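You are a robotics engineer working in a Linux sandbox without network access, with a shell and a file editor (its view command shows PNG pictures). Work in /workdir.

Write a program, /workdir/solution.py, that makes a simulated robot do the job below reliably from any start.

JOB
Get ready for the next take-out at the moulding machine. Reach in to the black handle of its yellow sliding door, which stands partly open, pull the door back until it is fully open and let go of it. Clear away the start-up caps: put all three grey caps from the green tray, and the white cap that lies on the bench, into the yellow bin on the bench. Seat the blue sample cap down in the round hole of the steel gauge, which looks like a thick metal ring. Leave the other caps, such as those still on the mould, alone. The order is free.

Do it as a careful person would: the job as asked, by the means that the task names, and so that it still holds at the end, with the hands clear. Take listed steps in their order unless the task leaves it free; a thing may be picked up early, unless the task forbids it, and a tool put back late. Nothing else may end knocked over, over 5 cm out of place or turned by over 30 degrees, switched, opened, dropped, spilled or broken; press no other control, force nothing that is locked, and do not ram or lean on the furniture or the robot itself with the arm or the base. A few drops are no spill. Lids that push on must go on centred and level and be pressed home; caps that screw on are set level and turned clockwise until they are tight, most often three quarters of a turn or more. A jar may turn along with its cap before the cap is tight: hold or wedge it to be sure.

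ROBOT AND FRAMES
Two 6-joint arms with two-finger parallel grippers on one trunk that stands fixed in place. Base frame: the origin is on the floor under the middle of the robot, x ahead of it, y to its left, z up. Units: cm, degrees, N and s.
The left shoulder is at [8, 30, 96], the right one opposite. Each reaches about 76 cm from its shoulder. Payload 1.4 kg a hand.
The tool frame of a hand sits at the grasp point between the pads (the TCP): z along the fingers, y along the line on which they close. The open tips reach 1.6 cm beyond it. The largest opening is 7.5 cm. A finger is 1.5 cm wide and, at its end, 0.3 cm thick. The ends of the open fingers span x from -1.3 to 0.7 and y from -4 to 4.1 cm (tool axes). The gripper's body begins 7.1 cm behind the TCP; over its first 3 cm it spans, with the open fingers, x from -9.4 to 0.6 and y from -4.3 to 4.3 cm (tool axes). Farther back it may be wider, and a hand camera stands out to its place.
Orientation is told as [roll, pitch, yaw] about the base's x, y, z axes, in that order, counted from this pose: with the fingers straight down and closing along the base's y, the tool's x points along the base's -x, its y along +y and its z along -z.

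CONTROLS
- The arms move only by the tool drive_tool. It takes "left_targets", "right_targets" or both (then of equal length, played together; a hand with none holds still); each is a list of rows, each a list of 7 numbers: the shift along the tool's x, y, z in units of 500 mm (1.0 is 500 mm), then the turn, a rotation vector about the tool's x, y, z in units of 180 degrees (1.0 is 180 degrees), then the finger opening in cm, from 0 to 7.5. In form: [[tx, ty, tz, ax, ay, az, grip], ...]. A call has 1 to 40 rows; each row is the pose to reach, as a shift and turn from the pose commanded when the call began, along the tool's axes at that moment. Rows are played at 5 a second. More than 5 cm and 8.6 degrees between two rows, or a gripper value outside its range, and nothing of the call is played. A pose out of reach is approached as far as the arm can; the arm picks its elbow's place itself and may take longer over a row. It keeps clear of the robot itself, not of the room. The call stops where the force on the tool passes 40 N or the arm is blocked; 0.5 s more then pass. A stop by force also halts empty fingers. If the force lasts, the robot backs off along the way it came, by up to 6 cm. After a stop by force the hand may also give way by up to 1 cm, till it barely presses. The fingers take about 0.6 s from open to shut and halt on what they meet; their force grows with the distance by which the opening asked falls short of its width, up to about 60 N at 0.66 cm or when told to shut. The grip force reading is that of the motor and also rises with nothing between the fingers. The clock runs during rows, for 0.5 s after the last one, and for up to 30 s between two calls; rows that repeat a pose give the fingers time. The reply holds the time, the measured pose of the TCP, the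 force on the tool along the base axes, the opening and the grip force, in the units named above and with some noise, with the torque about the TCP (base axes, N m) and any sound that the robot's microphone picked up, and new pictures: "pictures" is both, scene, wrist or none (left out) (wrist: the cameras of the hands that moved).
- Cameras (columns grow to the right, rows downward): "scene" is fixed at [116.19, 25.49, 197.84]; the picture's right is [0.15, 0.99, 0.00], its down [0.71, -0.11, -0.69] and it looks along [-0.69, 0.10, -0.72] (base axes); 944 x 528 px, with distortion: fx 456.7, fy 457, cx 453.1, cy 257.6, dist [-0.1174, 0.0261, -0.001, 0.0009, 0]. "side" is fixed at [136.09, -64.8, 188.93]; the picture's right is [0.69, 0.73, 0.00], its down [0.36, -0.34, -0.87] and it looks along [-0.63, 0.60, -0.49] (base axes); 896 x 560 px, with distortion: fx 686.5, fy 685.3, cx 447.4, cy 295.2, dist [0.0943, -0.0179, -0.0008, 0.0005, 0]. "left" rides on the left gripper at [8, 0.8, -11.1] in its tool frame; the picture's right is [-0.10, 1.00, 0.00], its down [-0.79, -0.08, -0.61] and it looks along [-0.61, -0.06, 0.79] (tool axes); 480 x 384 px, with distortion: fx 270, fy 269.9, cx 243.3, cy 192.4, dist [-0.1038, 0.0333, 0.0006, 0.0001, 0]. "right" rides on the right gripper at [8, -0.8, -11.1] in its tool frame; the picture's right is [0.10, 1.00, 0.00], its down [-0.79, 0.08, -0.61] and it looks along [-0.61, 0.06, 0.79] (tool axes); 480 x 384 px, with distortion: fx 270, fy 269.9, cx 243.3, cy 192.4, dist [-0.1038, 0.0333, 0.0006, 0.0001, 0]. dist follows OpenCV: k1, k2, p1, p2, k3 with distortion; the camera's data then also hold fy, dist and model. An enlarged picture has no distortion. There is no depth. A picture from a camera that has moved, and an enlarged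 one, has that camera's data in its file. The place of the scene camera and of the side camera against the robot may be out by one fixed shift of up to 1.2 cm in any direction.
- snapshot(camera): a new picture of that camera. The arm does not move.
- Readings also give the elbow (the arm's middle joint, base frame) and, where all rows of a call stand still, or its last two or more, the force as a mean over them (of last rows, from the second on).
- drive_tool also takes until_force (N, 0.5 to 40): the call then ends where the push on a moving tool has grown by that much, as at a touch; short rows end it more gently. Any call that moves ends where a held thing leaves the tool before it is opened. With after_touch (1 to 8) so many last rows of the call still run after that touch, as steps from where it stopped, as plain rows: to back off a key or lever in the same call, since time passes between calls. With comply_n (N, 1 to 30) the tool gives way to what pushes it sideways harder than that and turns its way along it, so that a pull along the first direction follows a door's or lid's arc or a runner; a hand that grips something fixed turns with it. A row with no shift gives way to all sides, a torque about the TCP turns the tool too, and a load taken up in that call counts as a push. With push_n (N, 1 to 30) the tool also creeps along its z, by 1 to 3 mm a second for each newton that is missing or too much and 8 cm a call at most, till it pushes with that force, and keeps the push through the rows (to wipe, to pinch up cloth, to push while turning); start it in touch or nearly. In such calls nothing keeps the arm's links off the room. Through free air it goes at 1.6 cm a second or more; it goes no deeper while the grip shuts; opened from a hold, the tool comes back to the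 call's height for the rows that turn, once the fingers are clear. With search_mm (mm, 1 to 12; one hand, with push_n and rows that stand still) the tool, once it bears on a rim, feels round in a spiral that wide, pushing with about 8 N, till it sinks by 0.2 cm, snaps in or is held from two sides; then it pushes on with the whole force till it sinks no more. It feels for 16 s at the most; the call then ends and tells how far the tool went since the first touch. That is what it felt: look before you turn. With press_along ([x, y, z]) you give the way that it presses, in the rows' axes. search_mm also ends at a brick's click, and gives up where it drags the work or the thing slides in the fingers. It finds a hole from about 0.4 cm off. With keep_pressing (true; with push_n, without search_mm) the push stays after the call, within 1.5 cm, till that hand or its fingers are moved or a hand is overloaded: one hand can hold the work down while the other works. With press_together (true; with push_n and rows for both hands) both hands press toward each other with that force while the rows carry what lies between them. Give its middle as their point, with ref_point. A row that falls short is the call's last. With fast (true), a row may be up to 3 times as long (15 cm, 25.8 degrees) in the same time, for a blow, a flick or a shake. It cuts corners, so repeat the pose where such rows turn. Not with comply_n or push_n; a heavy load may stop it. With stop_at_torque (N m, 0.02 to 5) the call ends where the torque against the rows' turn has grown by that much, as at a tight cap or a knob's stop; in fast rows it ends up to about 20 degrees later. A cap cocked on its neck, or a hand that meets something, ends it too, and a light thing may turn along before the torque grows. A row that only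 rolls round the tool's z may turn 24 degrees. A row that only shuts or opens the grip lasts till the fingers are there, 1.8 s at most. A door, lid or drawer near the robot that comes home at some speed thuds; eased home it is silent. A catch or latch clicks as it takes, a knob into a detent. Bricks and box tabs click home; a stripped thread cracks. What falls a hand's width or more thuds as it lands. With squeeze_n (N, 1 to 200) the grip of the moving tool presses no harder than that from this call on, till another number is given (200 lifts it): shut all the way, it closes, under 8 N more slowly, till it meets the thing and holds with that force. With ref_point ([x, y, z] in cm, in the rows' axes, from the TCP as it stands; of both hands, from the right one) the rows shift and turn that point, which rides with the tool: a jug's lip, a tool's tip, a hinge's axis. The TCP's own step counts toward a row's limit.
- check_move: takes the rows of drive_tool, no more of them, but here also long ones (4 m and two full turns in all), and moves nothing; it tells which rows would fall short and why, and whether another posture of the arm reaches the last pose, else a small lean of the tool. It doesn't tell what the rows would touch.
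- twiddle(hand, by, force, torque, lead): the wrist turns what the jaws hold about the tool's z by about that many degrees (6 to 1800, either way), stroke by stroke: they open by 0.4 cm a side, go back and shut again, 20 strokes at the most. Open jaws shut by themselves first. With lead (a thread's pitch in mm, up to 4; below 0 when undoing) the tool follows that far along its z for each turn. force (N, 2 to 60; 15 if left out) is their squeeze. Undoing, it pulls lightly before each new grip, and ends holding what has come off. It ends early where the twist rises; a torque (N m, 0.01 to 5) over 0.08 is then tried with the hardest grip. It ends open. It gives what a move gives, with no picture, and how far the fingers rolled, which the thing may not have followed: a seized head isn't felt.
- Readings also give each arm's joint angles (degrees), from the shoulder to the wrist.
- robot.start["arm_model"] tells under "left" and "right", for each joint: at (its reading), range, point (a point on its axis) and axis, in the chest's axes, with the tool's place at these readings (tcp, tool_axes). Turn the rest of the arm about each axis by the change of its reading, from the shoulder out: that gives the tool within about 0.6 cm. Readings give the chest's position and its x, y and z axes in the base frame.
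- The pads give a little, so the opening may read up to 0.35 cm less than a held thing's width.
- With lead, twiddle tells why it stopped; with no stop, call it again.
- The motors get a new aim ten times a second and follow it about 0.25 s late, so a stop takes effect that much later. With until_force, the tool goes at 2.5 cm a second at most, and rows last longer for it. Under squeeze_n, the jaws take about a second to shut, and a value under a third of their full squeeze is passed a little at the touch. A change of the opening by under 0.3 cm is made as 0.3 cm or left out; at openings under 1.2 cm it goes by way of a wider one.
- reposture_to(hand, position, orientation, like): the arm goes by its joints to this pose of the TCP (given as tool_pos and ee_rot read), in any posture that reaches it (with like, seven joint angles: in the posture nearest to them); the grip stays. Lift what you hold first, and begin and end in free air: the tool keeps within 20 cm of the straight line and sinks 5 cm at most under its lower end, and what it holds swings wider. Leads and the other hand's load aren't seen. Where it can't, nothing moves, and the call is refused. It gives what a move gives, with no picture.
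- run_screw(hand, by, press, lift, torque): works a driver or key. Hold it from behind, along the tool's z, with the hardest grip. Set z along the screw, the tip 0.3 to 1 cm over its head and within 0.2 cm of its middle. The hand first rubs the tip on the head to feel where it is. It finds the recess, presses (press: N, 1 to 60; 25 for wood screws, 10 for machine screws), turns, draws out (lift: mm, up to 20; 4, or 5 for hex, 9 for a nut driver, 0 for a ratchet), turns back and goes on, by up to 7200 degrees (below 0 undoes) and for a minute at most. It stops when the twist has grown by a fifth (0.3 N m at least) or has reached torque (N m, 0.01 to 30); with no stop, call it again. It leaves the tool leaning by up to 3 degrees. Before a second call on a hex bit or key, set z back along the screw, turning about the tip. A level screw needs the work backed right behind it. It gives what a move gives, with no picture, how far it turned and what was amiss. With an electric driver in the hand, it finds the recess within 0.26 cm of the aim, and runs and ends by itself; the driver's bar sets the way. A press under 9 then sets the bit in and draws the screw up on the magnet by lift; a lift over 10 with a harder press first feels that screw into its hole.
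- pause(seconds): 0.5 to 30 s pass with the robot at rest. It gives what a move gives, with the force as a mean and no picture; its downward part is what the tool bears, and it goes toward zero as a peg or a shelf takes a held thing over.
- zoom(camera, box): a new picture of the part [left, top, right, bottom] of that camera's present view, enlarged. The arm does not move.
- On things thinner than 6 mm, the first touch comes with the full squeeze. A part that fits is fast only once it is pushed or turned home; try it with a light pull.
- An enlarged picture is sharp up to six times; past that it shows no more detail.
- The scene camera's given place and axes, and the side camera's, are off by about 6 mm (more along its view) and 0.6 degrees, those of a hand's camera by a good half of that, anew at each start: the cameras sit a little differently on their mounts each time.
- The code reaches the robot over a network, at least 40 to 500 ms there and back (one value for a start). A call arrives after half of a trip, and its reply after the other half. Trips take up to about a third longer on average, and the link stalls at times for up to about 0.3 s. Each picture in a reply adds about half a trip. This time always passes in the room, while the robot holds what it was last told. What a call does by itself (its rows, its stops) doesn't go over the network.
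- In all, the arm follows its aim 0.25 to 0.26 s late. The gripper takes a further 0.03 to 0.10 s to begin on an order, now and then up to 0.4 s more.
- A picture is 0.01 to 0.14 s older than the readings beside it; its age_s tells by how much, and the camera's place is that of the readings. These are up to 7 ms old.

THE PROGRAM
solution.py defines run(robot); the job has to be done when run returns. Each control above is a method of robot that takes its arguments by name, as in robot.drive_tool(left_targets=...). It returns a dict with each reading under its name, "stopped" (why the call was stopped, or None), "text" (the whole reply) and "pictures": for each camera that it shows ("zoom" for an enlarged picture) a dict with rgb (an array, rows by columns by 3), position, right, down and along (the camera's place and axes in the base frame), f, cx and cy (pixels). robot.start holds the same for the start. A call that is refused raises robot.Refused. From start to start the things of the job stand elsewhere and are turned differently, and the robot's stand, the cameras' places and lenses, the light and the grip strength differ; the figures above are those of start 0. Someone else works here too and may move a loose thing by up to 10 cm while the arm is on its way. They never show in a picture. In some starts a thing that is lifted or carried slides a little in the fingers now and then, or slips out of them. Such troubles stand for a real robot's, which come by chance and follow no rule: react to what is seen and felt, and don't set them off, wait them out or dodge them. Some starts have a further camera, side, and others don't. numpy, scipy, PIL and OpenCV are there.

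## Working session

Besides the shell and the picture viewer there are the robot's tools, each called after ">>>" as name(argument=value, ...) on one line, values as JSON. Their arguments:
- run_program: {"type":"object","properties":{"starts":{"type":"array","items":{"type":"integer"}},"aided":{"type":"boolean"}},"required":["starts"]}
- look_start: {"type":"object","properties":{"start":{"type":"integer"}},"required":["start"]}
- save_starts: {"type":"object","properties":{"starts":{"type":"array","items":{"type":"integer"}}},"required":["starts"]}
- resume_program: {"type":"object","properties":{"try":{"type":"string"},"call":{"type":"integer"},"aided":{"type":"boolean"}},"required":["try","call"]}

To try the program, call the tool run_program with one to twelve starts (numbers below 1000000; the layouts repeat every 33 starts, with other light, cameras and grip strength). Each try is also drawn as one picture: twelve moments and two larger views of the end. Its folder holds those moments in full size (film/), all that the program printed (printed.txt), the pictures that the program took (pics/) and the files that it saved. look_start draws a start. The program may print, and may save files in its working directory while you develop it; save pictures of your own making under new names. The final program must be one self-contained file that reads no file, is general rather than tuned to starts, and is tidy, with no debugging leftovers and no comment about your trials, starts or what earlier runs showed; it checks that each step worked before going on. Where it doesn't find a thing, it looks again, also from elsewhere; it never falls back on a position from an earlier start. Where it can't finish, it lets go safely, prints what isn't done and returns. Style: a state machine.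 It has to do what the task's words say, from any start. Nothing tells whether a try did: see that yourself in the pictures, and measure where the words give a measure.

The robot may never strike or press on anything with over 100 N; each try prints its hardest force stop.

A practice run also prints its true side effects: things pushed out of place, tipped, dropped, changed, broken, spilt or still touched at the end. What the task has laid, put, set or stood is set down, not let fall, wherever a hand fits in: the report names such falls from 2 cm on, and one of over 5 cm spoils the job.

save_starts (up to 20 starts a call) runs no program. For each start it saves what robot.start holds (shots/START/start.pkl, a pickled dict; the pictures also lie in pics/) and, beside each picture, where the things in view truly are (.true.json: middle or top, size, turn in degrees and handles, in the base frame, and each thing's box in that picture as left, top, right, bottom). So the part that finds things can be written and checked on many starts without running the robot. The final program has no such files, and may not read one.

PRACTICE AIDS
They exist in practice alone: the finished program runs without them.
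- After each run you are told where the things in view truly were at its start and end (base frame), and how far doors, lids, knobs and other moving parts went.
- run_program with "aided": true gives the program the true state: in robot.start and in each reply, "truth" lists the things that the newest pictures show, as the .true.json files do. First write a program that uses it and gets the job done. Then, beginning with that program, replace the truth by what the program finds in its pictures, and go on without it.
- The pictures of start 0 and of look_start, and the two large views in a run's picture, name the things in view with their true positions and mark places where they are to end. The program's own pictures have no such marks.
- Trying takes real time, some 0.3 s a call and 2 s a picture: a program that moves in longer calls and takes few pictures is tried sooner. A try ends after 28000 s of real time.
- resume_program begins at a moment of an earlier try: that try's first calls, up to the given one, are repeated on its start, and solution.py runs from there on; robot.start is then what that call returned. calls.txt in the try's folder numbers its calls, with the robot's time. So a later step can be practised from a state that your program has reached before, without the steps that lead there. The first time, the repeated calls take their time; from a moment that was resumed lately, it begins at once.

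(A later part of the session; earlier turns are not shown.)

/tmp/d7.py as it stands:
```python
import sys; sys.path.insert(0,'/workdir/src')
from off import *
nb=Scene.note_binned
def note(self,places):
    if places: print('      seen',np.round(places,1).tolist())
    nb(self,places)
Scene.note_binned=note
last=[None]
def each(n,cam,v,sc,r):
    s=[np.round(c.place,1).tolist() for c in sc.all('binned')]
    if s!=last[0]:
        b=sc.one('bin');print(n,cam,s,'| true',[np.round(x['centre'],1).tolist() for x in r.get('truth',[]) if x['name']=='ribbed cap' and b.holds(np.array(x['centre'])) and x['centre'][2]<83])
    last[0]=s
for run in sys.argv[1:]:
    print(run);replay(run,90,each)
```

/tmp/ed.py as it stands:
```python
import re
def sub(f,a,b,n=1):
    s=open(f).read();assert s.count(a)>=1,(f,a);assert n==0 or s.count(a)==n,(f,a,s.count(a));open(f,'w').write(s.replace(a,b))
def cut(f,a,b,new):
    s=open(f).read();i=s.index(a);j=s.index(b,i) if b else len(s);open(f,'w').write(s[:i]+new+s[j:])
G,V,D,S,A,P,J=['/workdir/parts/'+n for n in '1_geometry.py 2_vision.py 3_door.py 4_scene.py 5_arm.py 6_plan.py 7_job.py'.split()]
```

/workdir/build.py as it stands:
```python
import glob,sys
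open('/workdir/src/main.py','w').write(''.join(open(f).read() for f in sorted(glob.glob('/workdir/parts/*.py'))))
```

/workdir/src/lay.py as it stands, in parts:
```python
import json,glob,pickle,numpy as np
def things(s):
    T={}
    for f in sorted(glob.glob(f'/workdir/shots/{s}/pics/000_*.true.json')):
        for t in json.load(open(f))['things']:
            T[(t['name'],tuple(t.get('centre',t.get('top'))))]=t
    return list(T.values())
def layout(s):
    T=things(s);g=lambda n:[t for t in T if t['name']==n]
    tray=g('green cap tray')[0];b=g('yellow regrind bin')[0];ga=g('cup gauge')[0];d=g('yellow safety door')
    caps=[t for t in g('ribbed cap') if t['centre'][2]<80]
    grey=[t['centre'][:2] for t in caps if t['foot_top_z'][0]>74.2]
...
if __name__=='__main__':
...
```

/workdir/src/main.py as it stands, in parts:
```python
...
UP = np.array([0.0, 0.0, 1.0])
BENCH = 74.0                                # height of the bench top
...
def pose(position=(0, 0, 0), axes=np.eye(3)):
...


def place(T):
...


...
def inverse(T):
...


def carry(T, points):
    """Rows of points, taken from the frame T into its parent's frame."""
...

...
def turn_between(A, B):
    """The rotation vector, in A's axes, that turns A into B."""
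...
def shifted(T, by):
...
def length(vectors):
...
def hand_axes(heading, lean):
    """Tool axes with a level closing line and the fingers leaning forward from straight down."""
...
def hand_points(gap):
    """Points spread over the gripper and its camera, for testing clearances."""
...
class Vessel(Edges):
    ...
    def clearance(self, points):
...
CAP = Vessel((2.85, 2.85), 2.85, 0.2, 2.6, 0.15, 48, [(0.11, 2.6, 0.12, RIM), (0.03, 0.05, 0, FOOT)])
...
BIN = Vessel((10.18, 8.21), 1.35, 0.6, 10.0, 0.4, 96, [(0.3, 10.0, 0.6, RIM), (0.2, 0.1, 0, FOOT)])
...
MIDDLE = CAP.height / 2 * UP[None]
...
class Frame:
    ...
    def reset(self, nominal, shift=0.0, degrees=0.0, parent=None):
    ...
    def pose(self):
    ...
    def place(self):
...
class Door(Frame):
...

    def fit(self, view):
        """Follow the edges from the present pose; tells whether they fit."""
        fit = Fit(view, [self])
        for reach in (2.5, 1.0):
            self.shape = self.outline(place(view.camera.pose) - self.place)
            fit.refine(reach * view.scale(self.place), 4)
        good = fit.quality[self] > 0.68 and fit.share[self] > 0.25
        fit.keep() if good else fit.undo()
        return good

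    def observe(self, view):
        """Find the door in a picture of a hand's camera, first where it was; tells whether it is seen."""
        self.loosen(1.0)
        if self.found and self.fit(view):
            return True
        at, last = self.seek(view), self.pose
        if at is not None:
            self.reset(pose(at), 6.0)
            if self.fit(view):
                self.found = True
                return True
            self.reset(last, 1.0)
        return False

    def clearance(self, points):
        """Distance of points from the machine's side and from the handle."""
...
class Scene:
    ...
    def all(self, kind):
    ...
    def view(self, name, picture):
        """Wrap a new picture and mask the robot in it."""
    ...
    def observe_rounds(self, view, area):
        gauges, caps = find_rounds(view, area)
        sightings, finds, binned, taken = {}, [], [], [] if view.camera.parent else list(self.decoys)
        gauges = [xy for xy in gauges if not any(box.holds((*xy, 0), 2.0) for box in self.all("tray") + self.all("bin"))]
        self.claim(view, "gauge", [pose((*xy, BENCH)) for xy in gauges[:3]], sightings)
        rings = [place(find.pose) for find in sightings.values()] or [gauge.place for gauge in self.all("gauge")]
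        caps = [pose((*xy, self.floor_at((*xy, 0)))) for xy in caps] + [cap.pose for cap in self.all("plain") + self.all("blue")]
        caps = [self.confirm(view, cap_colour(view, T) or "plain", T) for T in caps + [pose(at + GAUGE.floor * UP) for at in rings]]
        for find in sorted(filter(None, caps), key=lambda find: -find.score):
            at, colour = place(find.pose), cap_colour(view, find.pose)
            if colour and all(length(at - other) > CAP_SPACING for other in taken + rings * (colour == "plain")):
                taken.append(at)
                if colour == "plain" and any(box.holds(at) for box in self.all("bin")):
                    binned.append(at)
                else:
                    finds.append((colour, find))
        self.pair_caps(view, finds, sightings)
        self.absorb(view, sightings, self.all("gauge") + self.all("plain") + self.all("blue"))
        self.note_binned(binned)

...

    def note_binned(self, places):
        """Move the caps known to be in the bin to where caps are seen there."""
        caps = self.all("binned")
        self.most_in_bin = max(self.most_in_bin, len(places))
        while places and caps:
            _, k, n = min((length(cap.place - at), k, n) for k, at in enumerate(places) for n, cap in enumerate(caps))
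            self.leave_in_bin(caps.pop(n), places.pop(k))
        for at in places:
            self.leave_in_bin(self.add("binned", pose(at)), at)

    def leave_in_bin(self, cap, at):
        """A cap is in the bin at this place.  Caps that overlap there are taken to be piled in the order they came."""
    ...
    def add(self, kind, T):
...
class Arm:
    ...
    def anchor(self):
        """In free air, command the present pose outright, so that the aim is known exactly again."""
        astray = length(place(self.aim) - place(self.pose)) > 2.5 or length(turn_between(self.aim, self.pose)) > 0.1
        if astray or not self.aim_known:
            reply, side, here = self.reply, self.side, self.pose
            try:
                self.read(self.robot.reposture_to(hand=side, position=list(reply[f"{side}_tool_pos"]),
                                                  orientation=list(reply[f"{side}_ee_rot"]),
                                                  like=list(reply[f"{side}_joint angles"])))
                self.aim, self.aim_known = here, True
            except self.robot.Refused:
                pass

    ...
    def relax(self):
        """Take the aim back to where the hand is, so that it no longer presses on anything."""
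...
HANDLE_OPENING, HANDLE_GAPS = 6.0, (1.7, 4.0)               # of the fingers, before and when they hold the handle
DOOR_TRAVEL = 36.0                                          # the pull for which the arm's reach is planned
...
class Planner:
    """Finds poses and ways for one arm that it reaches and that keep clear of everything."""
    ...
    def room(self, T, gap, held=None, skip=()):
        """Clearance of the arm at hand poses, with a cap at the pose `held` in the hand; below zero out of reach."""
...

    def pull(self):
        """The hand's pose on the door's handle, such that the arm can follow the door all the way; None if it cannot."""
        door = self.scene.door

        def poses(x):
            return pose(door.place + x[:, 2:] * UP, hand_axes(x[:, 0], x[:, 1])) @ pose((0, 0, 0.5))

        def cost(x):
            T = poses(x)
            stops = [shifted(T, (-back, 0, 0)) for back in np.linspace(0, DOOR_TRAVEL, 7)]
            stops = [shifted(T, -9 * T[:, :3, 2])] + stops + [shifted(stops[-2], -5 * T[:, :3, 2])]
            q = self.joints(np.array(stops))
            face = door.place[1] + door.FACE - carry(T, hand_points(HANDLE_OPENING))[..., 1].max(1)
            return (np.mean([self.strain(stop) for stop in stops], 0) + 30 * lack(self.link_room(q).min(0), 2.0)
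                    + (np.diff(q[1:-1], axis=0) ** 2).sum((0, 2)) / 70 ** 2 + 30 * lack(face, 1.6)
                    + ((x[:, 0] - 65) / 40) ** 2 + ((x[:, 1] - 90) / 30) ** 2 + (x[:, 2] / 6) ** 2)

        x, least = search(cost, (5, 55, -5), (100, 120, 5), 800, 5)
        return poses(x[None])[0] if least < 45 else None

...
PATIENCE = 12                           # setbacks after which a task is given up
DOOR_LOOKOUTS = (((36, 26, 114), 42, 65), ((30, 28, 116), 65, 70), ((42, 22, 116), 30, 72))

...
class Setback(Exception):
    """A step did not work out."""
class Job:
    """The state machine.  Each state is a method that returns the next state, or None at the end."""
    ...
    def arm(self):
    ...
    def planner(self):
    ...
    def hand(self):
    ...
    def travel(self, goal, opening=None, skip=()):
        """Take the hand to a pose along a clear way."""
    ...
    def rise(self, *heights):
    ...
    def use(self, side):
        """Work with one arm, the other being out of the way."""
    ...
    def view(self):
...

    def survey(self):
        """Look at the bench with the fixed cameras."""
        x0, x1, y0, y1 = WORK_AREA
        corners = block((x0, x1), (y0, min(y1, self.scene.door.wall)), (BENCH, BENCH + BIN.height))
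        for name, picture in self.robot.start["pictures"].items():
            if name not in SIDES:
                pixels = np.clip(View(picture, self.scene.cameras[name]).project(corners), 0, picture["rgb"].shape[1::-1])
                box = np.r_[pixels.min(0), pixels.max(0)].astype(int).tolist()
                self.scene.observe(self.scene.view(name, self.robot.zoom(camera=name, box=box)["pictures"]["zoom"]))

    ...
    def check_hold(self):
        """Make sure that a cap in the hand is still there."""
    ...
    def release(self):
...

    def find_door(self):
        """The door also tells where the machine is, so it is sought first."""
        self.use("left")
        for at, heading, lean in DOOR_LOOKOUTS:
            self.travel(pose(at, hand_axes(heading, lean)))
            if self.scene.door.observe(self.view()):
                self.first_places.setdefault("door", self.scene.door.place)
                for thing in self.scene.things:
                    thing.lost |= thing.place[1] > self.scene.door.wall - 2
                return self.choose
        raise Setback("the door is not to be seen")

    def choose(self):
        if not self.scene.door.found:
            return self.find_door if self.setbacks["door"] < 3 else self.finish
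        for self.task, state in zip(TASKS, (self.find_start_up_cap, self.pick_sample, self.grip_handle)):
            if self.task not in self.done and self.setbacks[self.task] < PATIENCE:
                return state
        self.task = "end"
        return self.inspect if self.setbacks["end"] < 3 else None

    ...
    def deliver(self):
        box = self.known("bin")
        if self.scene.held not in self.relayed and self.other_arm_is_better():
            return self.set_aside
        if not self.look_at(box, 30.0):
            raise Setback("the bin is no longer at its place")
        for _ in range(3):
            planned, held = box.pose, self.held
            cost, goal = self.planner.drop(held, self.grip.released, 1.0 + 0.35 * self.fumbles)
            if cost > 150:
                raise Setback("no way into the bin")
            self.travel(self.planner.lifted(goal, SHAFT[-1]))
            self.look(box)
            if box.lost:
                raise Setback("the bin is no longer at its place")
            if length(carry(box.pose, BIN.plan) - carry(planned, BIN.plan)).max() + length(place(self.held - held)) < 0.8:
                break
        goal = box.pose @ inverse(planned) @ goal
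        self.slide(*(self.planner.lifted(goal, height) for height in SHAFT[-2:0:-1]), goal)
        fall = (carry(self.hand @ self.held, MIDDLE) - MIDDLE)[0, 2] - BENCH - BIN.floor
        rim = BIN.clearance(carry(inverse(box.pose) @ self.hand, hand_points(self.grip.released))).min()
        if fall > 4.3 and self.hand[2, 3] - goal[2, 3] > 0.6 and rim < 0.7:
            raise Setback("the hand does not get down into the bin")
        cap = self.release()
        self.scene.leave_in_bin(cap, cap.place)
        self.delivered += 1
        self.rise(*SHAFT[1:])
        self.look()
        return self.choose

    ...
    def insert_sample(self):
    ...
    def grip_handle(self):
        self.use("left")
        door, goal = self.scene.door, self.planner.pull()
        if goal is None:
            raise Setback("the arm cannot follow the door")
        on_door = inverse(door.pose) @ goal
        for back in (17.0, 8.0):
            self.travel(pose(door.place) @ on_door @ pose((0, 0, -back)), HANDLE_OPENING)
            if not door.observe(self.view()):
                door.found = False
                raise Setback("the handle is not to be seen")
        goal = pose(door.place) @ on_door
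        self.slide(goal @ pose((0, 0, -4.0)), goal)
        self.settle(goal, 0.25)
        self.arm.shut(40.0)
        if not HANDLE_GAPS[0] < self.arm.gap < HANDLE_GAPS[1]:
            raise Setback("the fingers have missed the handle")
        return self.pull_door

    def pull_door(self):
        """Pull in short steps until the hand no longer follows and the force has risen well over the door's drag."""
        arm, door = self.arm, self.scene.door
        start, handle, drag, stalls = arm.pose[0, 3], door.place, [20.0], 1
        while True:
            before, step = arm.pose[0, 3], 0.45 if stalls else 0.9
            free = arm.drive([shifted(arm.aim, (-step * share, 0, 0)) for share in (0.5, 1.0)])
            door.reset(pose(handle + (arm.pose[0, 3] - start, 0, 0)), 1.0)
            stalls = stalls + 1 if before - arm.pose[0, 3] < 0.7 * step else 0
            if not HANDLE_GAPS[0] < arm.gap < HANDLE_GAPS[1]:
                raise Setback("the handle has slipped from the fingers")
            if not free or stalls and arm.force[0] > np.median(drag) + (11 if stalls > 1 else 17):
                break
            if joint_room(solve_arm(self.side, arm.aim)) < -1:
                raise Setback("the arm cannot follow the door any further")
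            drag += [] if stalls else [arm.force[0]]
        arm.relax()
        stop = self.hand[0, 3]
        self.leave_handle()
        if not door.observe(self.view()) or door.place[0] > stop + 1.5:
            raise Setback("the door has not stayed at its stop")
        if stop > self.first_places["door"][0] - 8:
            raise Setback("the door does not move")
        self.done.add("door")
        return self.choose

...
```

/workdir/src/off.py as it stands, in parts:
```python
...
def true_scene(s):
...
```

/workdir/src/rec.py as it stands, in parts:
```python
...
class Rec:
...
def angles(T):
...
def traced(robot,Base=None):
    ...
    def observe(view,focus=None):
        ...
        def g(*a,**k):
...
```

```bash
cd /workdir; cat > /tmp/e1.py <<'E'
import sys;sys.path.insert(0,'/tmp')
from ed import *
# door
sub(D,"good = fit.quality[self] > 0.68 and fit.share[self] > 0.25","good = fit.quality[self] > 0.68 and fit.share[self] > least")
sub(D,'''    def fit(self, view):
        """Follow the edges from the present pose; tells whether they fit."""''','''    def fit(self, view, least):
        """Follow the edges from the present pose; tells whether they fit, with at least this share of them in view."""''')
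sub(D,"if self.found and self.fit(view):","if self.found and self.fit(view, 0.15):")
sub(D,"            if self.fit(view):","            if self.fit(view, 0.25):")
sub(P,'''    def pull(self):
        """The hand's pose on the door's handle, such that the arm can follow the door all the way; None if it cannot."""''','''    def pull(self, travel):
        """The hand's pose on the door's handle, such that the arm can follow the door so far; None if it cannot."""''')
sub(P,"np.linspace(0, DOOR_TRAVEL, 7)","np.linspace(0, travel, 7)")
sub(J,"((42, 22, 116), 30, 72))","((42, 22, 116), 30, 72), ((30, 22, 118), 90, 75))")
cut(J,"    def find_door(self):","    def choose(self):",'''    def find_door(self):
        """The door also tells where the machine is, so it is sought first."""
        self.use("left")
        self.sight_door()
        self.first_places.setdefault("door", self.scene.door.place)
        for thing in self.scene.things:
            thing.lost |= thing.place[1] > self.scene.door.wall - 2
        return self.choose

''')
sub(J,'''    def survey(self):''','''    def sight_door(self):
        """Look at the door from one place after another until it is seen."""
        for at, heading, lean in DOOR_LOOKOUTS:
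            self.travel(pose(at, hand_axes(heading, lean)))
            if self.scene.door.observe(self.view()):
                return
        raise Setback("the door is not to be seen")

    def survey(self):''')
cut(J,"        door, goal = self.scene.door, self.planner.pull()","        goal = pose(door.place) @ on_door\n",'''        door = self.scene.door
        goal = self.planner.pull(max(DOOR_TRAVEL - (self.first_places["door"] - door.place)[0], 4.0))
        if goal is None:
            raise Setback("the arm cannot follow the door")
        on_door, seen = inverse(door.pose) @ goal, False
        for back in (17.0, 8.0):
            short = pose(door.place) @ on_door @ pose((0, 0, -back))
            if self.planner.room(short[None], HANDLE_OPENING)[0] > 0:
                self.travel(short, HANDLE_OPENING)
                seen |= door.observe(self.view())
        if not seen:
            door.found = False
            raise Setback("the handle is not to be seen")
''')
sub(J,'''        if not door.observe(self.view()) or door.place[0] > stop + 1.5:
''','''        if not door.observe(self.view()):
            self.sight_door()
        if door.place[0] > stop + 1.5:
''')
# piles
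cut(S,"    def note_binned(self, places):","        for at in places:",'''    def note_binned(self, view, places):
        """Move the caps known to be in the bin, each at its height, to where caps seem to stand on the bin's floor."""
        def at_height_of(cap, at):
            sight = place(view.camera.pose) - at - CAP.height * UP
            return at + sight * (cap.place[2] - at[2]) / sight[2]

        caps = self.all("binned")
        self.most_in_bin = max(self.most_in_bin, len(places))
        while places and caps:
            _, k, n = min((length(cap.place - at_height_of(cap, at)), k, n)
                          for k, at in enumerate(places) for n, cap in enumerate(caps))
            cap = caps.pop(n)
            self.leave_in_bin(cap, at_height_of(cap, places.pop(k)))
''')
sub(S,"self.note_binned(binned)","self.note_binned(view, binned)")
cut(J,"        fall = (carry(self.hand @ self.held, MIDDLE)","        cap = self.release()",'''        at = (carry(self.hand @ self.held, MIDDLE) - MIDDLE)[0]
        if at[2] - BENCH - BIN.floor > 4.3 and self.hand[2, 3] - goal[2, 3] > 0.6:
            if BIN.clearance(carry(inverse(box.pose) @ self.hand, hand_points(self.grip.released))).min() < 0.7:
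                raise Setback("the hand does not get down into the bin")
            if not self.fumbles:
                self.scene.leave_in_bin(self.scene.add("binned", pose(at)), at)
                raise Setback("other caps are in the way in the bin")
''')
sub(A,"or length(turn_between(self.aim, self.pose)) > 0.1","or length(turn_between(self.aim, self.pose)) > 0.04")
E
python3 /tmp/e1.py; python3 build.py; export OMP_NUM_THREADS=1 OPENBLAS_NUM_THREADS=1; sed -i 's/def note(self,places):/def note(self,view,places):/; s/nb(self,places)/nb(self,view,places)/' /tmp/d7.py; python3 /tmp/d7.py 026_start174 026_start108 | cut -c1-230 | grep -A1 seen
cat > /tmp/d9.py <<'E'
import sys; sys.path.insert(0,'/workdir/src')
from off import *
# can the handle be regripped with the door fully or half open?
for s in range(33):
    sc=true_scene(s);H=np.array(layout(s)['handle']);o=[]
    for moved in (0,16,28,32):
        sc.door.reset(pose(H-(moved,0,0)));pl=Planner(sc,'left');g=pl.pull(max(36-moved,4))
        o.append('none' if g is None else '%s %s'%(angles(g)[:2],[round(float(pl.room((g@pose((0,0,-b)))[None],6.0)[0]),1) for b in (17,8)]))
    print(s,H[:2],' | '.join(o),flush=True)
E
python3 /tmp/d9.py
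```

```text
      seen [[76.1, -13.5, 74.4]]
66 right [[74.4, -18.5, 74.4], [74.3, -15.8, 77.0]] | true [[73.6, -16.1, 78.3], [73.6, -18.8, 75.7]]
--
      seen [[73.5, -18.1, 74.4]]
36 right [[73.5, -18.1, 74.4]] | true [[73.3, -18.3, 75.7]]
      seen [[75.9, -13.1, 74.4]]
53 right [[73.5, -18.1, 74.4], [73.5, -15.5, 77.0]] | true [[73.0, -16.2, 78.3], [73.3, -18.3, 75.7]]
--
      seen [[76.0, -22.2, 74.4]]
87 right [[73.5, -18.0, 74.4], [73.6, -15.5, 77.0], [73.5, -15.1, 79.6], [74.0, -23.2, 74.4]] | true [[72.9, -14.8, 78.3], [73.6, -14.4, 80.9], [72.6, -17.0, 75.7], [75.7, -22.6, 75.7]]
      seen [[75.6, -22.4, 74.4], [74.9, -11.8, 74.4]]
89 scene [[73.5, -18.1, 74.4], [73.5, -15.5, 77.0], [73.7, -14.4, 79.6], [75.6, -22.4, 77.0]] | true [[72.9, -14.8, 78.3], [73.6, -14.4, 80.9], [72.6, -17.0, 75.7], [75.7, -22.6, 75.7]]
0 [ 54.2  65.3] [57, 91] [5.0, 5.0] | [62, 89] [5.0, 5.0] | [65, 90] [5.0, 5.0] | [67, 90] [5.0, 5.0]
1 [ 54.2  50.3] [55, 86] [5.0, 5.0] | [55, 87] [5.0, 5.0] | [55, 88] [-9.0, 5.0] | [54, 87] [-9.0, 5.0]
2 [ 54.2  50.3] [55, 86] [5.0, 5.0] | [55, 87] [5.0, 5.0] | [55, 88] [-9.0, 5.0] | [54, 87] [-9.0, 5.0]
3 [ 49.2  65.3] [61, 90] [5.0, 5.0] | [65, 89] [5.0, 5.0] | [69, 90] [5.0, 5.0] | [71, 90] [5.0, 5.0]
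4 [ 49.2  65.3] [61, 90] [5.0, 5.0] | [65, 89] [5.0, 5.0] | [69, 90] [5.0, 5.0] | [71, 90] [5.0, 5.0]
5 [ 49.2  60.3] [60, 88] [5.0, 5.0] | [64, 88] [5.0, 5.0] | [68, 90] [5.0, 5.0] | [70, 90] [-9.0, 5.0]
6 [ 54.2  50.3] [55, 86] [5.0, 5.0] | [55, 87] [5.0, 5.0] | [55, 88] [-9.0, 5.0] | [54, 87] [-9.0, 5.0]
7 [ 49.2  70.3] [62, 91] [5.0, 5.0] | [66, 90] [5.0, 5.0] | [70, 90] [5.0, 5.0] | [72, 90] [5.0, 5.0]
8 [ 49.2  65.3] [61, 90] [5.0, 5.0] | [65, 89] [5.0, 5.0] | [69, 90] [5.0, 5.0] | [71, 90] [5.0, 5.0]
9 [ 74.2  40.3] [18, 102] [4.5, 1.7] | [50, 88] [5.0, 5.0] | [49, 88] [5.0, 5.0] | [49, 88] [-9.0, 5.0]
10 [ 49.2  65.3] [61, 90] [5.0, 5.0] | [65, 89] [5.0, 5.0] | [69, 90] [5.0, 5.0] | [71, 90] [5.0, 5.0]
11 [ 49.2  65.3] [61, 90] [5.0, 5.0] | [65, 89] [5.0, 5.0] | [69, 90] [5.0, 5.0] | [71, 90] [5.0, 5.0]
12 [ 54.2  65.3] [57, 91] [5.0, 5.0] | [62, 89] [5.0, 5.0] | [65, 90] [5.0, 5.0] | [67, 90] [5.0, 5.0]
13 [ 54.2  50.3] [55, 86] [5.0, 5.0] | [55, 87] [5.0, 5.0] | [55, 88] [-9.0, 5.0] | [54, 87] [-9.0, 5.0]
14 [ 54.2  50.3] [55, 86] [5.0, 5.0] | [55, 87] [5.0, 5.0] | [55, 88] [-9.0, 5.0] | [54, 87] [-9.0, 5.0]
15 [ 49.2  60.3] [60, 88] [5.0, 5.0] | [64, 88] [5.0, 5.0] | [68, 90] [5.0, 5.0] | [70, 90] [-9.0, 5.0]
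16 [ 49.2  60.3] [60, 88] [5.0, 5.0] | [64, 88] [5.0, 5.0] | [68, 90] [5.0, 5.0] | [70, 90] [-9.0, 5.0]
17 [ 54.2  50.3] [55, 86] [5.0, 5.0] | [55, 87] [5.0, 5.0] | [55, 88] [-9.0, 5.0] | [54, 87] [-9.0, 5.0]
18 [ 49.2  60.3] [60, 88] [5.0, 5.0] | [64, 88] [5.0, 5.0] | [68, 90] [5.0, 5.0] | [70, 90] [-9.0, 5.0]
19 [ 49.2  65.3] [61, 90] [5.0, 5.0] | [65, 89] [5.0, 5.0] | [69, 90] [5.0, 5.0] | [71, 90] [5.0, 5.0]
20 [ 49.2  65.3] [61, 90] [5.0, 5.0] | [65, 89] [5.0, 5.0] | [69, 90] [5.0, 5.0] | [71, 90] [5.0, 5.0]
21 [ 49.2  65.3] [61, 90] [5.0, 5.0] | [65, 89] [5.0, 5.0] | [69, 90] [5.0, 5.0] | [71, 90] [5.0, 5.0]
22 [ 49.2  65.3] [61, 90] [5.0, 5.0] | [65, 89] [5.0, 5.0] | [69, 90] [5.0, 5.0] | [71, 90] [5.0, 5.0]
23 [ 49.2  65.3] [61, 90] [5.0, 5.0] | [65, 89] [5.0, 5.0] | [69, 90] [5.0, 5.0] | [71, 90] [5.0, 5.0]
24 [ 49.2  65.3] [61, 90] [5.0, 5.0] | [65, 89] [5.0, 5.0] | [69, 90] [5.0, 5.0] | [71, 90] [5.0, 5.0]
25 [ 74.2  40.3] [18, 102] [4.5, 1.7] | [50, 88] [5.0, 5.0] | [49, 88] [5.0, 5.0] | [49, 88] [-9.0, 5.0]
26 [ 49.2  65.3] [61, 90] [5.0, 5.0] | [65, 89] [5.0, 5.0] | [69, 90] [5.0, 5.0] | [71, 90] [5.0, 5.0]
27 [ 49.2  60.3] [60, 88] [5.0, 5.0] | [64, 88] [5.0, 5.0] | [68, 90] [5.0, 5.0] | [70, 90] [-9.0, 5.0]
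28 [ 69.2  55.3] [50, 104] [5.0, 4.8] | [52, 89] [5.0, 5.0] | [52, 90] [5.0, 5.0] | [52, 89] [5.0, 5.0]
29 [ 69.2  55.3] [50, 104] [5.0, 4.8] | [52, 89] [5.0, 5.0] | [52, 90] [5.0, 5.0] | [52, 89] [5.0, 5.0]
30 [ 49.2  65.3] [61, 90] [5.0, 5.0] | [65, 89] [5.0, 5.0] | [69, 90] [5.0, 5.0] | [71, 90] [5.0, 5.0]
31 [ 49.2  65.3] [61, 90] [5.0, 5.0] | [65, 89] [5.0, 5.0] | [69, 90] [5.0, 5.0] | [71, 90] [5.0, 5.0]
32 [ 54.2  65.3] [57, 91] [5.0, 5.0] | [62, 89] [5.0, 5.0] | [65, 90] [5.0, 5.0] | [67, 90] [5.0, 5.0]
```

```bash
cd /workdir; cat > src/seatx.py <<'E'
import numpy as np,main
from main import *
from rec import traced
def table(c,d=0.55,down=1.0):
    return ((c,-0.8,0.9,0,0),(c,-0.8,-d,0,0),(c,0.2,-d-.05,2.6,down),(c/2,0.3,-0.6,2.6,down),(0,0.3,-0.7,2.6,down),(0,0.0,-1.45,0,2.0))
TRIALS=[]
class Out(Exception): pass
class X(Job):
    e=0.0
    def choose(self):
        self.task='sample'
        if self.setbacks['sample']>3: return None
        return self.pick_sample
    def seating(self):
        S=super().seating()
        return shifted(S,self.e*np.array([1.,0,0]))
    def truth(self):
        T=self.robot.truth;g=[x for x in T if x['name']=='cup gauge'][0];b=min([x for x in T if x['name']=='ribbed cap'],key=lambda x:length(np.array(x['centre'])-g['centre']))
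        return np.array(b['centre'])-g['centre']-(0,0,.7),b.get('tilt'),np.array(g['centre'][:2])
    def release(self): raise Out()
    def offer_sample(self):
        for name,tab,e in TRIALS:
            main.SEATING=tab;self.e=e;msg='in'
            try:
                Job.offer_sample(self);before=self.truth()
                Job.insert_sample(self)
            except Out: pass
            except Setback as s: msg=str(s)
            t=self.truth()
            print('TRIAL',name,e,'OK ' if t[0][2]<1.0 else 'BAD',t[0].round(1),t[1],'moved',(t[2]-before[2]).round(1),'seat',None if self.seat is None else np.round(self.seat),'held',carry(self.held,MIDDLE)[0].round(1),msg,flush=True)
            self.arm.relax();self.rise(2.0,5.0);self.check_hold()
def go(robot,trials):
    TRIALS[:]=trials;traced(robot,X)
E
cat > solution.py <<'E'
import sys; sys.path.insert(0,'/workdir/src')
from seatx import *
def run(robot):
    A,B,C=table(18),table(27,0.6),table(27,0.8)
    go(robot,[('B',B,0.),('A',A,0.),('C',C,0.25),('B',B,0.25),('A',A,0.25),('B',B,-0.4),('C',C,-0.4),('A',A,-0.4)])
E
```

```text
(no output)
```

>>> run_program(starts=[141,124,194,42,34,40], aided=true)

```text
start 141: the program ran to its end; ended at 249 s after 112 calls; force stops 0; side effects: sample cap is still touched; picture: runs/027_start141/film.png
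truly, at the start (base frame, cm): yellow safety door middle [26.4, 45.6, 151.0], slid to 50.0 (shut 0.0, open 82.0); ribbed cap middle [60.2, 12.5, 75.7], turned 0.0 degrees; yellow regrind bin middle [76.3, -20.8, 79.0], turned -55.0 degrees; ribbed cap middle [66.7, 12.8, 75.7], turned 40.0 degrees; ribbed cap middle [60.4, 6.0, 75.7], turned 80.0 degrees; ribbed cap middle [54.7, 36.2, 75.3], turned 42.0 degrees; bore of the cup gauge top [72.2, 26.0, 74.4], turned 0.0 degrees; ribbed cap middle [57.4, -22.6, 75.3], turned 160.0 degrees; cup gauge middle [72.2, 26.0, 75.0], turned 0.0 degrees; green cap tray middle [70.2, 7.0, 75.7], turned 0.0 degrees
truly, at the end (base frame, cm): yellow safety door middle [26.4, 45.6, 151.0], slid to 50.0 (shut 0.0, open 82.0); ribbed cap middle [60.2, 12.5, 75.7], turned 0.0 degrees; yellow regrind bin middle [76.3, -20.8, 79.0], turned -55.0 degrees; ribbed cap middle [66.7, 12.8, 75.7], turned 40.0 degrees; ribbed cap middle [60.4, 6.0, 75.7], turned 80.0 degrees; ribbed cap middle [71.9, 26.2, 80.4], turned -9.0 degrees; bore of the cup gauge top [72.2, 26.2, 74.4], turned 6.0 degrees; ribbed cap middle [57.4, -22.6, 75.3], turned 160.0 degrees; cup gauge middle [72.2, 26.2, 75.0], turned 6.0 degrees; green cap tray middle [70.2, 7.0, 75.7], turned 0.0 degrees
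truly, parts that move: yellow safety door slides from 0 (shut) to 820 (open) mm: 500 at the start, 500 to 500 on the way, 500 at the end
TRIAL B 0.0 BAD [ 0.2 -0.1  1.6] 1 moved [0.3 0. ] seat [ 8. 93.] held [0.8 0.  1.4] the cap does not go into the hole
TRIAL A 0.0 OK  [0.  0.  0.4] 0 moved [ 0.  -0.1] seat [-12. -96.] held [ 0.8 -0.   1.4] in
TRIAL C 0.25 BAD [ 1.2 -0.3  1.6] 3 moved [0.4 1.1] seat [ 7. 93.] held [0.9 0.1 1.3] the cap does not go into the hole
TRIAL B 0.25 BAD [ 1.3 -0.1  1.6] 3 moved [ 0.  -0.1] seat [-14. -93.] held [0.9 0.  1.4] the cap does not go into the hole
TRIAL A 0.25 BAD [ 1.3 -0.2  1.6] 3 moved [0.1 0. ] seat [-11. -97.] held [ 0.8 -0.   1.4] the cap does not go into the hole
TRIAL B -0.4 OK  [0.  0.  0.4] 1 moved [-0.3 -0.7] seat [-13. -96.] held [ 0.9 -0.   1.4] in
TRIAL C -0.4 OK  [0.  0.  0.5] 1 moved [-0.4 -1. ] seat [-17. -93.] held [ 0.8 -0.   1.4] in
TRIAL A -0.4 OK  [0.  0.  0.5] 1 moved [-0.2  1. ] seat [ 4. 94.] held [0.6 0.1 1.4] in
Not done: put the three grey caps and the white cap into the bin
Not done: seat the blue cap in the gauge
Not done: pull the door fully open

start 124: the program ran to its end; ended at 249 s after 110 calls; force stops 0; side effects: sample cap is still touched; picture: runs/027_start124/film.png
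truly, at the start (base frame, cm): yellow safety door middle [26.4, 45.6, 151.0], slid to 50.0 (shut 0.0, open 82.0); ribbed cap middle [56.4, 12.5, 75.7], turned 0.0 degrees; yellow regrind bin middle [74.9, -23.4, 79.0], turned 8.0 degrees; ribbed cap middle [62.9, 12.8, 75.7], turned 40.0 degrees; ribbed cap middle [56.6, 6.0, 75.7], turned 80.0 degrees; ribbed cap middle [64.7, 35.7, 75.3], turned -86.0 degrees; bore of the cup gauge top [68.4, 26.0, 74.4], turned 0.0 degrees; ribbed cap middle [57.7, -17.7, 75.3], turned 162.0 degrees; cup gauge middle [68.4, 26.0, 75.0], turned 0.0 degrees; green cap tray middle [66.4, 7.0, 75.7], turned 0.0 degrees
truly, at the end (base frame, cm): yellow safety door middle [26.4, 45.6, 151.0], slid to 50.0 (shut 0.0, open 82.0); ribbed cap middle [56.4, 12.5, 75.7], turned 0.0 degrees; yellow regrind bin middle [74.9, -23.4, 79.0], turned 8.0 degrees; ribbed cap middle [62.9, 12.8, 75.7], turned 40.0 degrees; ribbed cap middle [56.6, 6.0, 75.7], turned 80.0 degrees; ribbed cap middle [67.9, 25.7, 80.7], turned -154.0 degrees; bore of the cup gauge top [68.1, 25.7, 74.4], turned -4.0 degrees; ribbed cap middle [57.7, -17.7, 75.3], turned 162.0 degrees; cup gauge middle [68.1, 25.7, 75.0], turned -4.0 degrees; green cap tray middle [66.4, 7.0, 75.7], turned 0.0 degrees
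truly, parts that move: yellow safety door slides from 0 (shut) to 820 (open) mm: 500 at the start, 500 to 500 on the way, 500 at the end
TRIAL B 0.0 OK  [0.1 0.  0.4] 1 moved [-0.1  0.5] seat [ 5. 90.] held [0.8 0.  1.5] in
TRIAL A 0.0 OK  [ 0.  -0.1  0.4] 0 moved [ 0.  -0.5] seat [ -8. -89.] held [0.9 0.  1.4] in
TRIAL C 0.25 BAD [ 0.6 -0.1  1.6] 1 moved [0.2 0.1] seat [ 1. 90.] held [0.9 0.  1.4] the cap does not go into the hole
TRIAL B 0.25 BAD [0.2 0.  1.6] 1 moved [ 0.3 -0.1] seat [-21. -90.] held [ 1.  -0.   1.3] the cap does not go into the hole
TRIAL A 0.25 BAD [0.1 0.  1.6] 0 moved [ 0.2 -0.1] seat [-26. -92.] held [0.9 0.  1.3] the cap does not go into the hole
TRIAL B -0.4 OK  [ 0.  -0.1  0.5] 1 moved [-0.5  0.9] seat [19. 93.] held [0.9 0.  1.4] in
TRIAL C -0.4 OK  [0.  0.  0.5] 1 moved [-0.3 -0.6] seat [-16. -90.] held [ 0.9 -0.   1.4] in
TRIAL A -0.4 OK  [0.  0.  0.4] 1 moved [-0.2 -0.5] seat [ -9. -89.] held [0.9 0.  1.3] in
Not done: put the three grey caps and the white cap into the bin
Not done: seat the blue cap in the gauge
Not done: pull the door fully open

start 194: the program ran to its end; ended at 133 s after 70 calls; force stops 0; side effects: sample cap is still touched; picture: runs/027_start194/film.png
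truly, at the start (base frame, cm): yellow safety door middle [21.4, 60.6, 151.0], slid to 50.0 (shut 0.0, open 82.0); ribbed cap middle [62.0, 20.4, 75.7], turned 0.0 degrees; yellow regrind bin middle [73.6, -7.1, 79.0], turned -4.0 degrees; ribbed cap middle [68.5, 20.7, 75.7], turned 40.0 degrees; ribbed cap middle [62.2, 13.9, 75.7], turned 80.0 degrees; ribbed cap middle [61.5, 47.4, 75.3], turned -45.0 degrees; bore of the cup gauge top [74.0, 33.9, 74.4], turned 0.0 degrees; ribbed cap middle [50.0, -13.9, 75.3], turned 0.0 degrees; cup gauge middle [74.0, 33.9, 75.0], turned 0.0 degrees; green cap tray middle [72.0, 14.9, 75.7], turned 0.0 degrees
truly, at the end (base frame, cm): yellow safety door middle [21.4, 60.6, 151.0], slid to 50.0 (shut 0.0, open 82.0); ribbed cap middle [62.0, 20.4, 75.7], turned 0.0 degrees; yellow regrind bin middle [73.6, -7.1, 79.0], turned -4.0 degrees; ribbed cap middle [68.5, 20.7, 75.7], turned 40.0 degrees; ribbed cap middle [62.2, 13.9, 75.7], turned 80.0 degrees; ribbed cap middle [66.2, 32.9, 90.6], turned -62.0 degrees; bore of the cup gauge top [74.7, 34.5, 74.4], turned 0.0 degrees; ribbed cap middle [50.0, -13.9, 75.3], turned 0.0 degrees; cup gauge middle [74.7, 34.5, 75.0], turned 0.0 degrees; green cap tray middle [72.0, 14.9, 75.7], turned 0.0 degrees
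truly, parts that move: yellow safety door slides from 0 (shut) to 820 (open) mm: 500 at the start, 500 to 500 on the way, 500 at the end; left bench drawer slides from 0 (shut) to 360 (open) mm: 0 at the start, 0 to 0 on the way, 0 at the end; mould cleaner spray button slides from 0 (shut) to 3 (open) mm: -0 at the start, -0 to -0 on the way, -0 at the end
TRIAL B 0.0 OK  [0.  0.  0.3] 0 moved [-0.1  0.9] seat [10. 96.] held [1.2 0.  1.2] in
TRIAL A 0.0 BAD [ 0.5 -0.1  1.6] 2 moved [0.3 0. ] seat [ -1. -98.] held [ 1.2 -0.   1.1] the cap does not go into the hole
TRIAL C 0.25 BAD [ 0.4 -0.1  1.6] 2 moved [ 0.4 -0.3] seat [ -1. -98.] held [ 1.2 -0.   1.2] the cap does not go into the hole
TRIAL B 0.25 BAD [-8.3 -1.2  8.8] 12 moved [ 0.5 -0.3] seat None held [ 1.1 -0.   1.3] no way into the gauge
TRIAL A 0.25 BAD [-9.  -1.4  9.2] 13 moved [ 0.5 -0.3] seat None held [1.1 0.  1.3] no way into the gauge
TRIAL B -0.4 BAD [-8.6 -1.6  9.8] 13 moved [ 0.5 -0.3] seat None held [1.2 0.  1.2] no way into the gauge
TRIAL C -0.4 BAD [-8.7 -1.6  9.8] 12 moved [ 0.5 -0.3] seat None held [1.2 0.  1.2] no way into the gauge
TRIAL A -0.4 BAD [-8.7 -1.6  9.6] 12 moved [ 0.5 -0.3] seat None held [1.2 0.  1.2] no way into the gauge
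Not done: put the three grey caps and the white cap into the bin
Not done: seat the blue cap in the gauge
Not done: pull the door fully open

start 42: the program ran to its end; ended at 262 s after 110 calls; force stops 0; side effects: sample cap is still touched; picture: runs/027_start42/film.png
truly, at the start (base frame, cm): yellow safety door middle [26.4, 45.6, 151.0], slid to 50.0 (shut 0.0, open 82.0); ribbed cap middle [60.2, 12.5, 75.7], turned 0.0 degrees; yellow regrind bin middle [76.3, -20.8, 79.0], turned -55.0 degrees; ribbed cap middle [66.7, 12.8, 75.7], turned 40.0 degrees; ribbed cap middle [60.4, 6.0, 75.7], turned 80.0 degrees; ribbed cap middle [54.7, 36.2, 75.3], turned 42.0 degrees; bore of the cup gauge top [72.2, 26.0, 74.4], turned 0.0 degrees; ribbed cap middle [57.4, -22.6, 75.3], turned 160.0 degrees; cup gauge middle [72.2, 26.0, 75.0], turned 0.0 degrees; green cap tray middle [70.2, 7.0, 75.7], turned 0.0 degrees
truly, at the end (base frame, cm): yellow safety door middle [26.4, 45.6, 151.0], slid to 50.0 (shut 0.0, open 82.0); ribbed cap middle [60.2, 12.5, 75.7], turned 0.0 degrees; yellow regrind bin middle [76.3, -20.8, 79.0], turned -55.0 degrees; ribbed cap middle [66.7, 12.8, 75.7], turned 40.0 degrees; ribbed cap middle [60.4, 6.0, 75.7], turned 80.0 degrees; ribbed cap middle [71.4, 25.2, 80.7], turned -25.0 degrees; bore of the cup gauge top [71.5, 25.2, 74.4], turned -1.0 degrees; ribbed cap middle [57.4, -22.6, 75.3], turned 160.0 degrees; cup gauge middle [71.5, 25.2, 75.0], turned -1.0 degrees; green cap tray middle [70.2, 7.0, 75.7], turned 0.0 degrees
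truly, parts that move: yellow safety door slides from 0 (shut) to 820 (open) mm: 500 at the start, 500 to 500 on the way, 500 at the end
TRIAL B 0.0 OK  [0.1 0.  0.4] 0 moved [0.1 0.1] seat [ 7. 94.] held [0.6 0.1 1.5] in
TRIAL A 0.0 OK  [0.  0.  0.4] 0 moved [ 0.1 -0.4] seat [-10. -96.] held [0.9 0.  1.4] in
TRIAL C 0.25 BAD [1.2 0.4 1.6] 3 moved [0.1 0. ] seat [ 4. 96.] held [1.  0.1 1.3] the cap does not go into the hole
TRIAL B 0.25 BAD [ 1.  -0.2  1.6] 3 moved [0.1 0.1] seat [ 3. 97.] held [1.  0.1 1.4] the cap does not go into the hole
TRIAL A 0.25 BAD [ 1.1 -0.3  1.6] 3 moved [0.1 0.2] seat [ 4. 98.] held [1.  0.1 1.4] the cap does not go into the hole
TRIAL B -0.4 OK  [0.  0.  0.4] 1 moved [-0.4 -0.9] seat [ -8. -99.] held [0.9 0.  1.5] in
TRIAL C -0.4 OK  [0.  0.  0.5] 0 moved [-0.2  0.8] seat [ 4. 95.] held [0.9 0.1 1.5] in
TRIAL A -0.4 OK  [0.  0.  0.4] 1 moved [-0.4 -0.7] seat [-16. -93.] held [0.9 0.  1.4] in
Not done: put the three grey caps and the white cap into the bin
Not done: seat the blue cap in the gauge
Not done: pull the door fully open

start 34: the program ran to its end; ended at 220 s after 111 calls; force stops 0; side effects: sample cap is still touched; picture: runs/027_start34/film.png
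truly, at the start (base frame, cm): yellow safety door middle [6.4, 55.6, 151.0], slid to 50.0 (shut 0.0, open 82.0); ribbed cap middle [47.0, 25.6, 75.7], turned 0.0 degrees; yellow regrind bin middle [60.9, -8.5, 79.0], turned 60.0 degrees; ribbed cap middle [53.5, 25.9, 75.7], turned 40.0 degrees; ribbed cap middle [47.2, 19.1, 75.7], turned 80.0 degrees; ribbed cap middle [49.9, 35.5, 75.3], turned 180.0 degrees; bore of the cup gauge top [59.0, 39.1, 74.4], turned 0.0 degrees; ribbed cap middle [38.5, -11.9, 75.3], turned -171.0 degrees; green cap tray middle [57.0, 20.1, 75.7], turned 0.0 degrees; cup gauge middle [59.0, 39.1, 75.0], turned 0.0 degrees; left bench drawer middle [65.0, -6.7, 61.6], slid to 0.0 (shut 0.0, open 36.0)
truly, at the end (base frame, cm): yellow safety door middle [6.4, 55.6, 151.0], slid to 50.0 (shut 0.0, open 82.0); ribbed cap middle [47.0, 25.6, 75.7], turned 0.0 degrees; yellow regrind bin middle [60.9, -8.5, 79.0], turned 60.0 degrees; ribbed cap middle [53.5, 25.9, 75.7], turned 40.0 degrees; ribbed cap middle [47.2, 19.1, 75.7], turned 80.0 degrees; ribbed cap middle [58.3, 39.2, 80.8], turned 138.0 degrees; bore of the cup gauge top [58.5, 39.2, 74.4], turned -1.0 degrees; ribbed cap middle [38.5, -11.9, 75.3], turned -171.0 degrees; cup gauge middle [58.5, 39.2, 75.0], turned -1.0 degrees; green cap tray middle [57.0, 20.1, 75.7], turned 0.0 degrees; mould cleaner spray can middle [99.5, 45.0, 82.9], turned -95.0 degrees; mould cleaner spray button middle [99.5, 45.0, 92.9], slid to -0.0 (shut 0.0, open 0.3)
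truly, parts that move: yellow safety door slides from 0 (shut) to 820 (open) mm: 500 at the start, 500 to 500 on the way, 500 at the end; left bench drawer slides from 0 (shut) to 360 (open) mm: 0 at the start, 0 to 0 on the way, 0 at the end; mould cleaner spray button slides from 0 (shut) to 3 (open) mm: -0 at the start, -0 to -0 on the way, -0 at the end
TRIAL B 0.0 OK  [0.1 0.  0.4] 0 moved [-0.2  0.3] seat [27. 90.] held [0.2 0.  1.9] in
TRIAL A 0.0 OK  [0.  0.  0.4] 0 moved [ 0.  -0.1] seat [  6. -90.] held [0.2 0.  1.9] in
TRIAL C 0.25 OK  [0.  0.  0.5] 1 moved [ 0.1 -0.1] seat [ -0. -90.] held [0.2 0.  1.9] in
TRIAL B 0.25 OK  [0.  0.  0.5] 1 moved [ 0.  -0.2] seat [  0. -90.] held [0.2 0.  1.9] in
TRIAL A 0.25 BAD [0.5 0.  1.6] 1 moved [0. 0.] seat [  2. -90.] held [0.2 0.  2. ] the cap does not go into the hole
TRIAL B -0.4 OK  [0.  0.  0.4] 1 moved [-0.4  0.4] seat [32. 91.] held [0.2 0.  2. ] in
TRIAL C -0.4 OK  [-0.1  0.   0.4] 0 moved [ 0.  -0.1] seat [ 11. -89.] held [0.2 0.  1.9] in
TRIAL A -0.4 OK  [0.  0.  0.4] 1 moved [ 0.  -0.1] seat [ 15. -89.] held [0.2 0.  2. ] in
Not done: put the three grey caps and the white cap into the bin
Not done: seat the blue cap in the gauge
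Not done: pull the door fully open

start 40: the program ran to its end; ended at 212 s after 115 calls; force stops 0; side effects: sample cap is still touched; picture: runs/027_start40/film.png
truly, at the start (base frame, cm): yellow safety door middle [1.4, 75.6, 151.0], slid to 50.0 (shut 0.0, open 82.0); ribbed cap middle [42.0, 36.2, 75.7], turned 0.0 degrees; yellow regrind bin middle [57.4, 6.3, 79.0], turned 93.0 degrees; ribbed cap middle [48.5, 36.5, 75.7], turned 40.0 degrees; ribbed cap middle [42.2, 29.7, 75.7], turned 80.0 degrees; ribbed cap middle [33.2, 58.8, 75.3], turned 36.0 degrees; bore of the cup gauge top [54.0, 49.7, 74.4], turned 0.0 degrees; ribbed cap middle [29.7, 19.4, 75.3], turned -62.0 degrees; green cap tray middle [52.0, 30.7, 75.7], turned 0.0 degrees; cup gauge middle [54.0, 49.7, 75.0], turned 0.0 degrees; left bench drawer middle [60.0, 13.3, 61.6], slid to 0.0 (shut 0.0, open 36.0)
truly, at the end (base frame, cm): yellow safety door middle [1.4, 75.6, 151.0], slid to 50.0 (shut 0.0, open 82.0); ribbed cap middle [42.0, 36.2, 75.7], turned 0.0 degrees; yellow regrind bin middle [57.4, 6.3, 79.0], turned 93.0 degrees; ribbed cap middle [48.5, 36.5, 75.7], turned 40.0 degrees; ribbed cap middle [42.2, 29.7, 75.7], turned 80.0 degrees; ribbed cap middle [53.5, 49.9, 81.0], turned 17.0 degrees; bore of the cup gauge top [53.6, 49.9, 74.4], turned 0.0 degrees; ribbed cap middle [29.7, 19.4, 75.3], turned -62.0 degrees; cup gauge middle [53.6, 49.9, 75.0], turned 0.0 degrees; green cap tray middle [52.0, 30.7, 75.7], turned 0.0 degrees; left bench drawer middle [60.0, 13.3, 61.6], slid to 0.0 (shut 0.0, open 36.0); mould cleaner spray can middle [94.5, 65.0, 82.9], turned -95.0 degrees
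truly, parts that move: yellow safety door slides from 0 (shut) to 820 (open) mm: 500 at the start, 500 to 500 on the way, 500 at the end; left bench drawer slides from 0 (shut) to 360 (open) mm: 0 at the start, 0 to 0 on the way, 0 at the end; mould cleaner spray button slides from 0 (shut) to 3 (open) mm: -0 at the start, -0 to -0 on the way, -0 at the end
TRIAL B 0.0 OK  [0.  0.  0.4] 1 moved [ 0.  -0.3] seat [  3. -90.] held [0.2 0.  1.8] in
TRIAL A 0.0 OK  [0.  0.  0.4] 0 moved [0.  0.1] seat [19. 89.] held [0.3 0.  1.7] in
TRIAL C 0.25 OK  [0.  0.  0.5] 1 moved [-0.2  0.4] seat [24. 90.] held [0.2 0.  1.8] in
TRIAL B 0.25 OK  [0.  0.  0.4] 0 moved [ 0.1 -0.2] seat [ 19. -90.] held [0.2 0.  1.7] in
TRIAL A 0.25 OK  [0.  0.  0.4] 0 moved [ 0.3 -0.6] seat [ 25. -90.] held [0.2 0.  1.8] in
TRIAL B -0.4 OK  [0.  0.  0.4] 1 moved [-0.3  0.4] seat [25. 90.] held [0.3 0.  1.7] in
TRIAL C -0.4 OK  [0.  0.  0.4] 1 moved [-0.3  0.5] seat [23. 89.] held [0.2 0.  1.8] in
TRIAL A -0.4 OK  [0.  0.  0.4] 1 moved [ 0.  -0.1] seat [ 26. -89.] held [0.2 0.  1.8] in
Not done: put the three grey caps and the white cap into the bin
Not done: seat the blue cap in the gauge
Not done: pull the door fully open
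```

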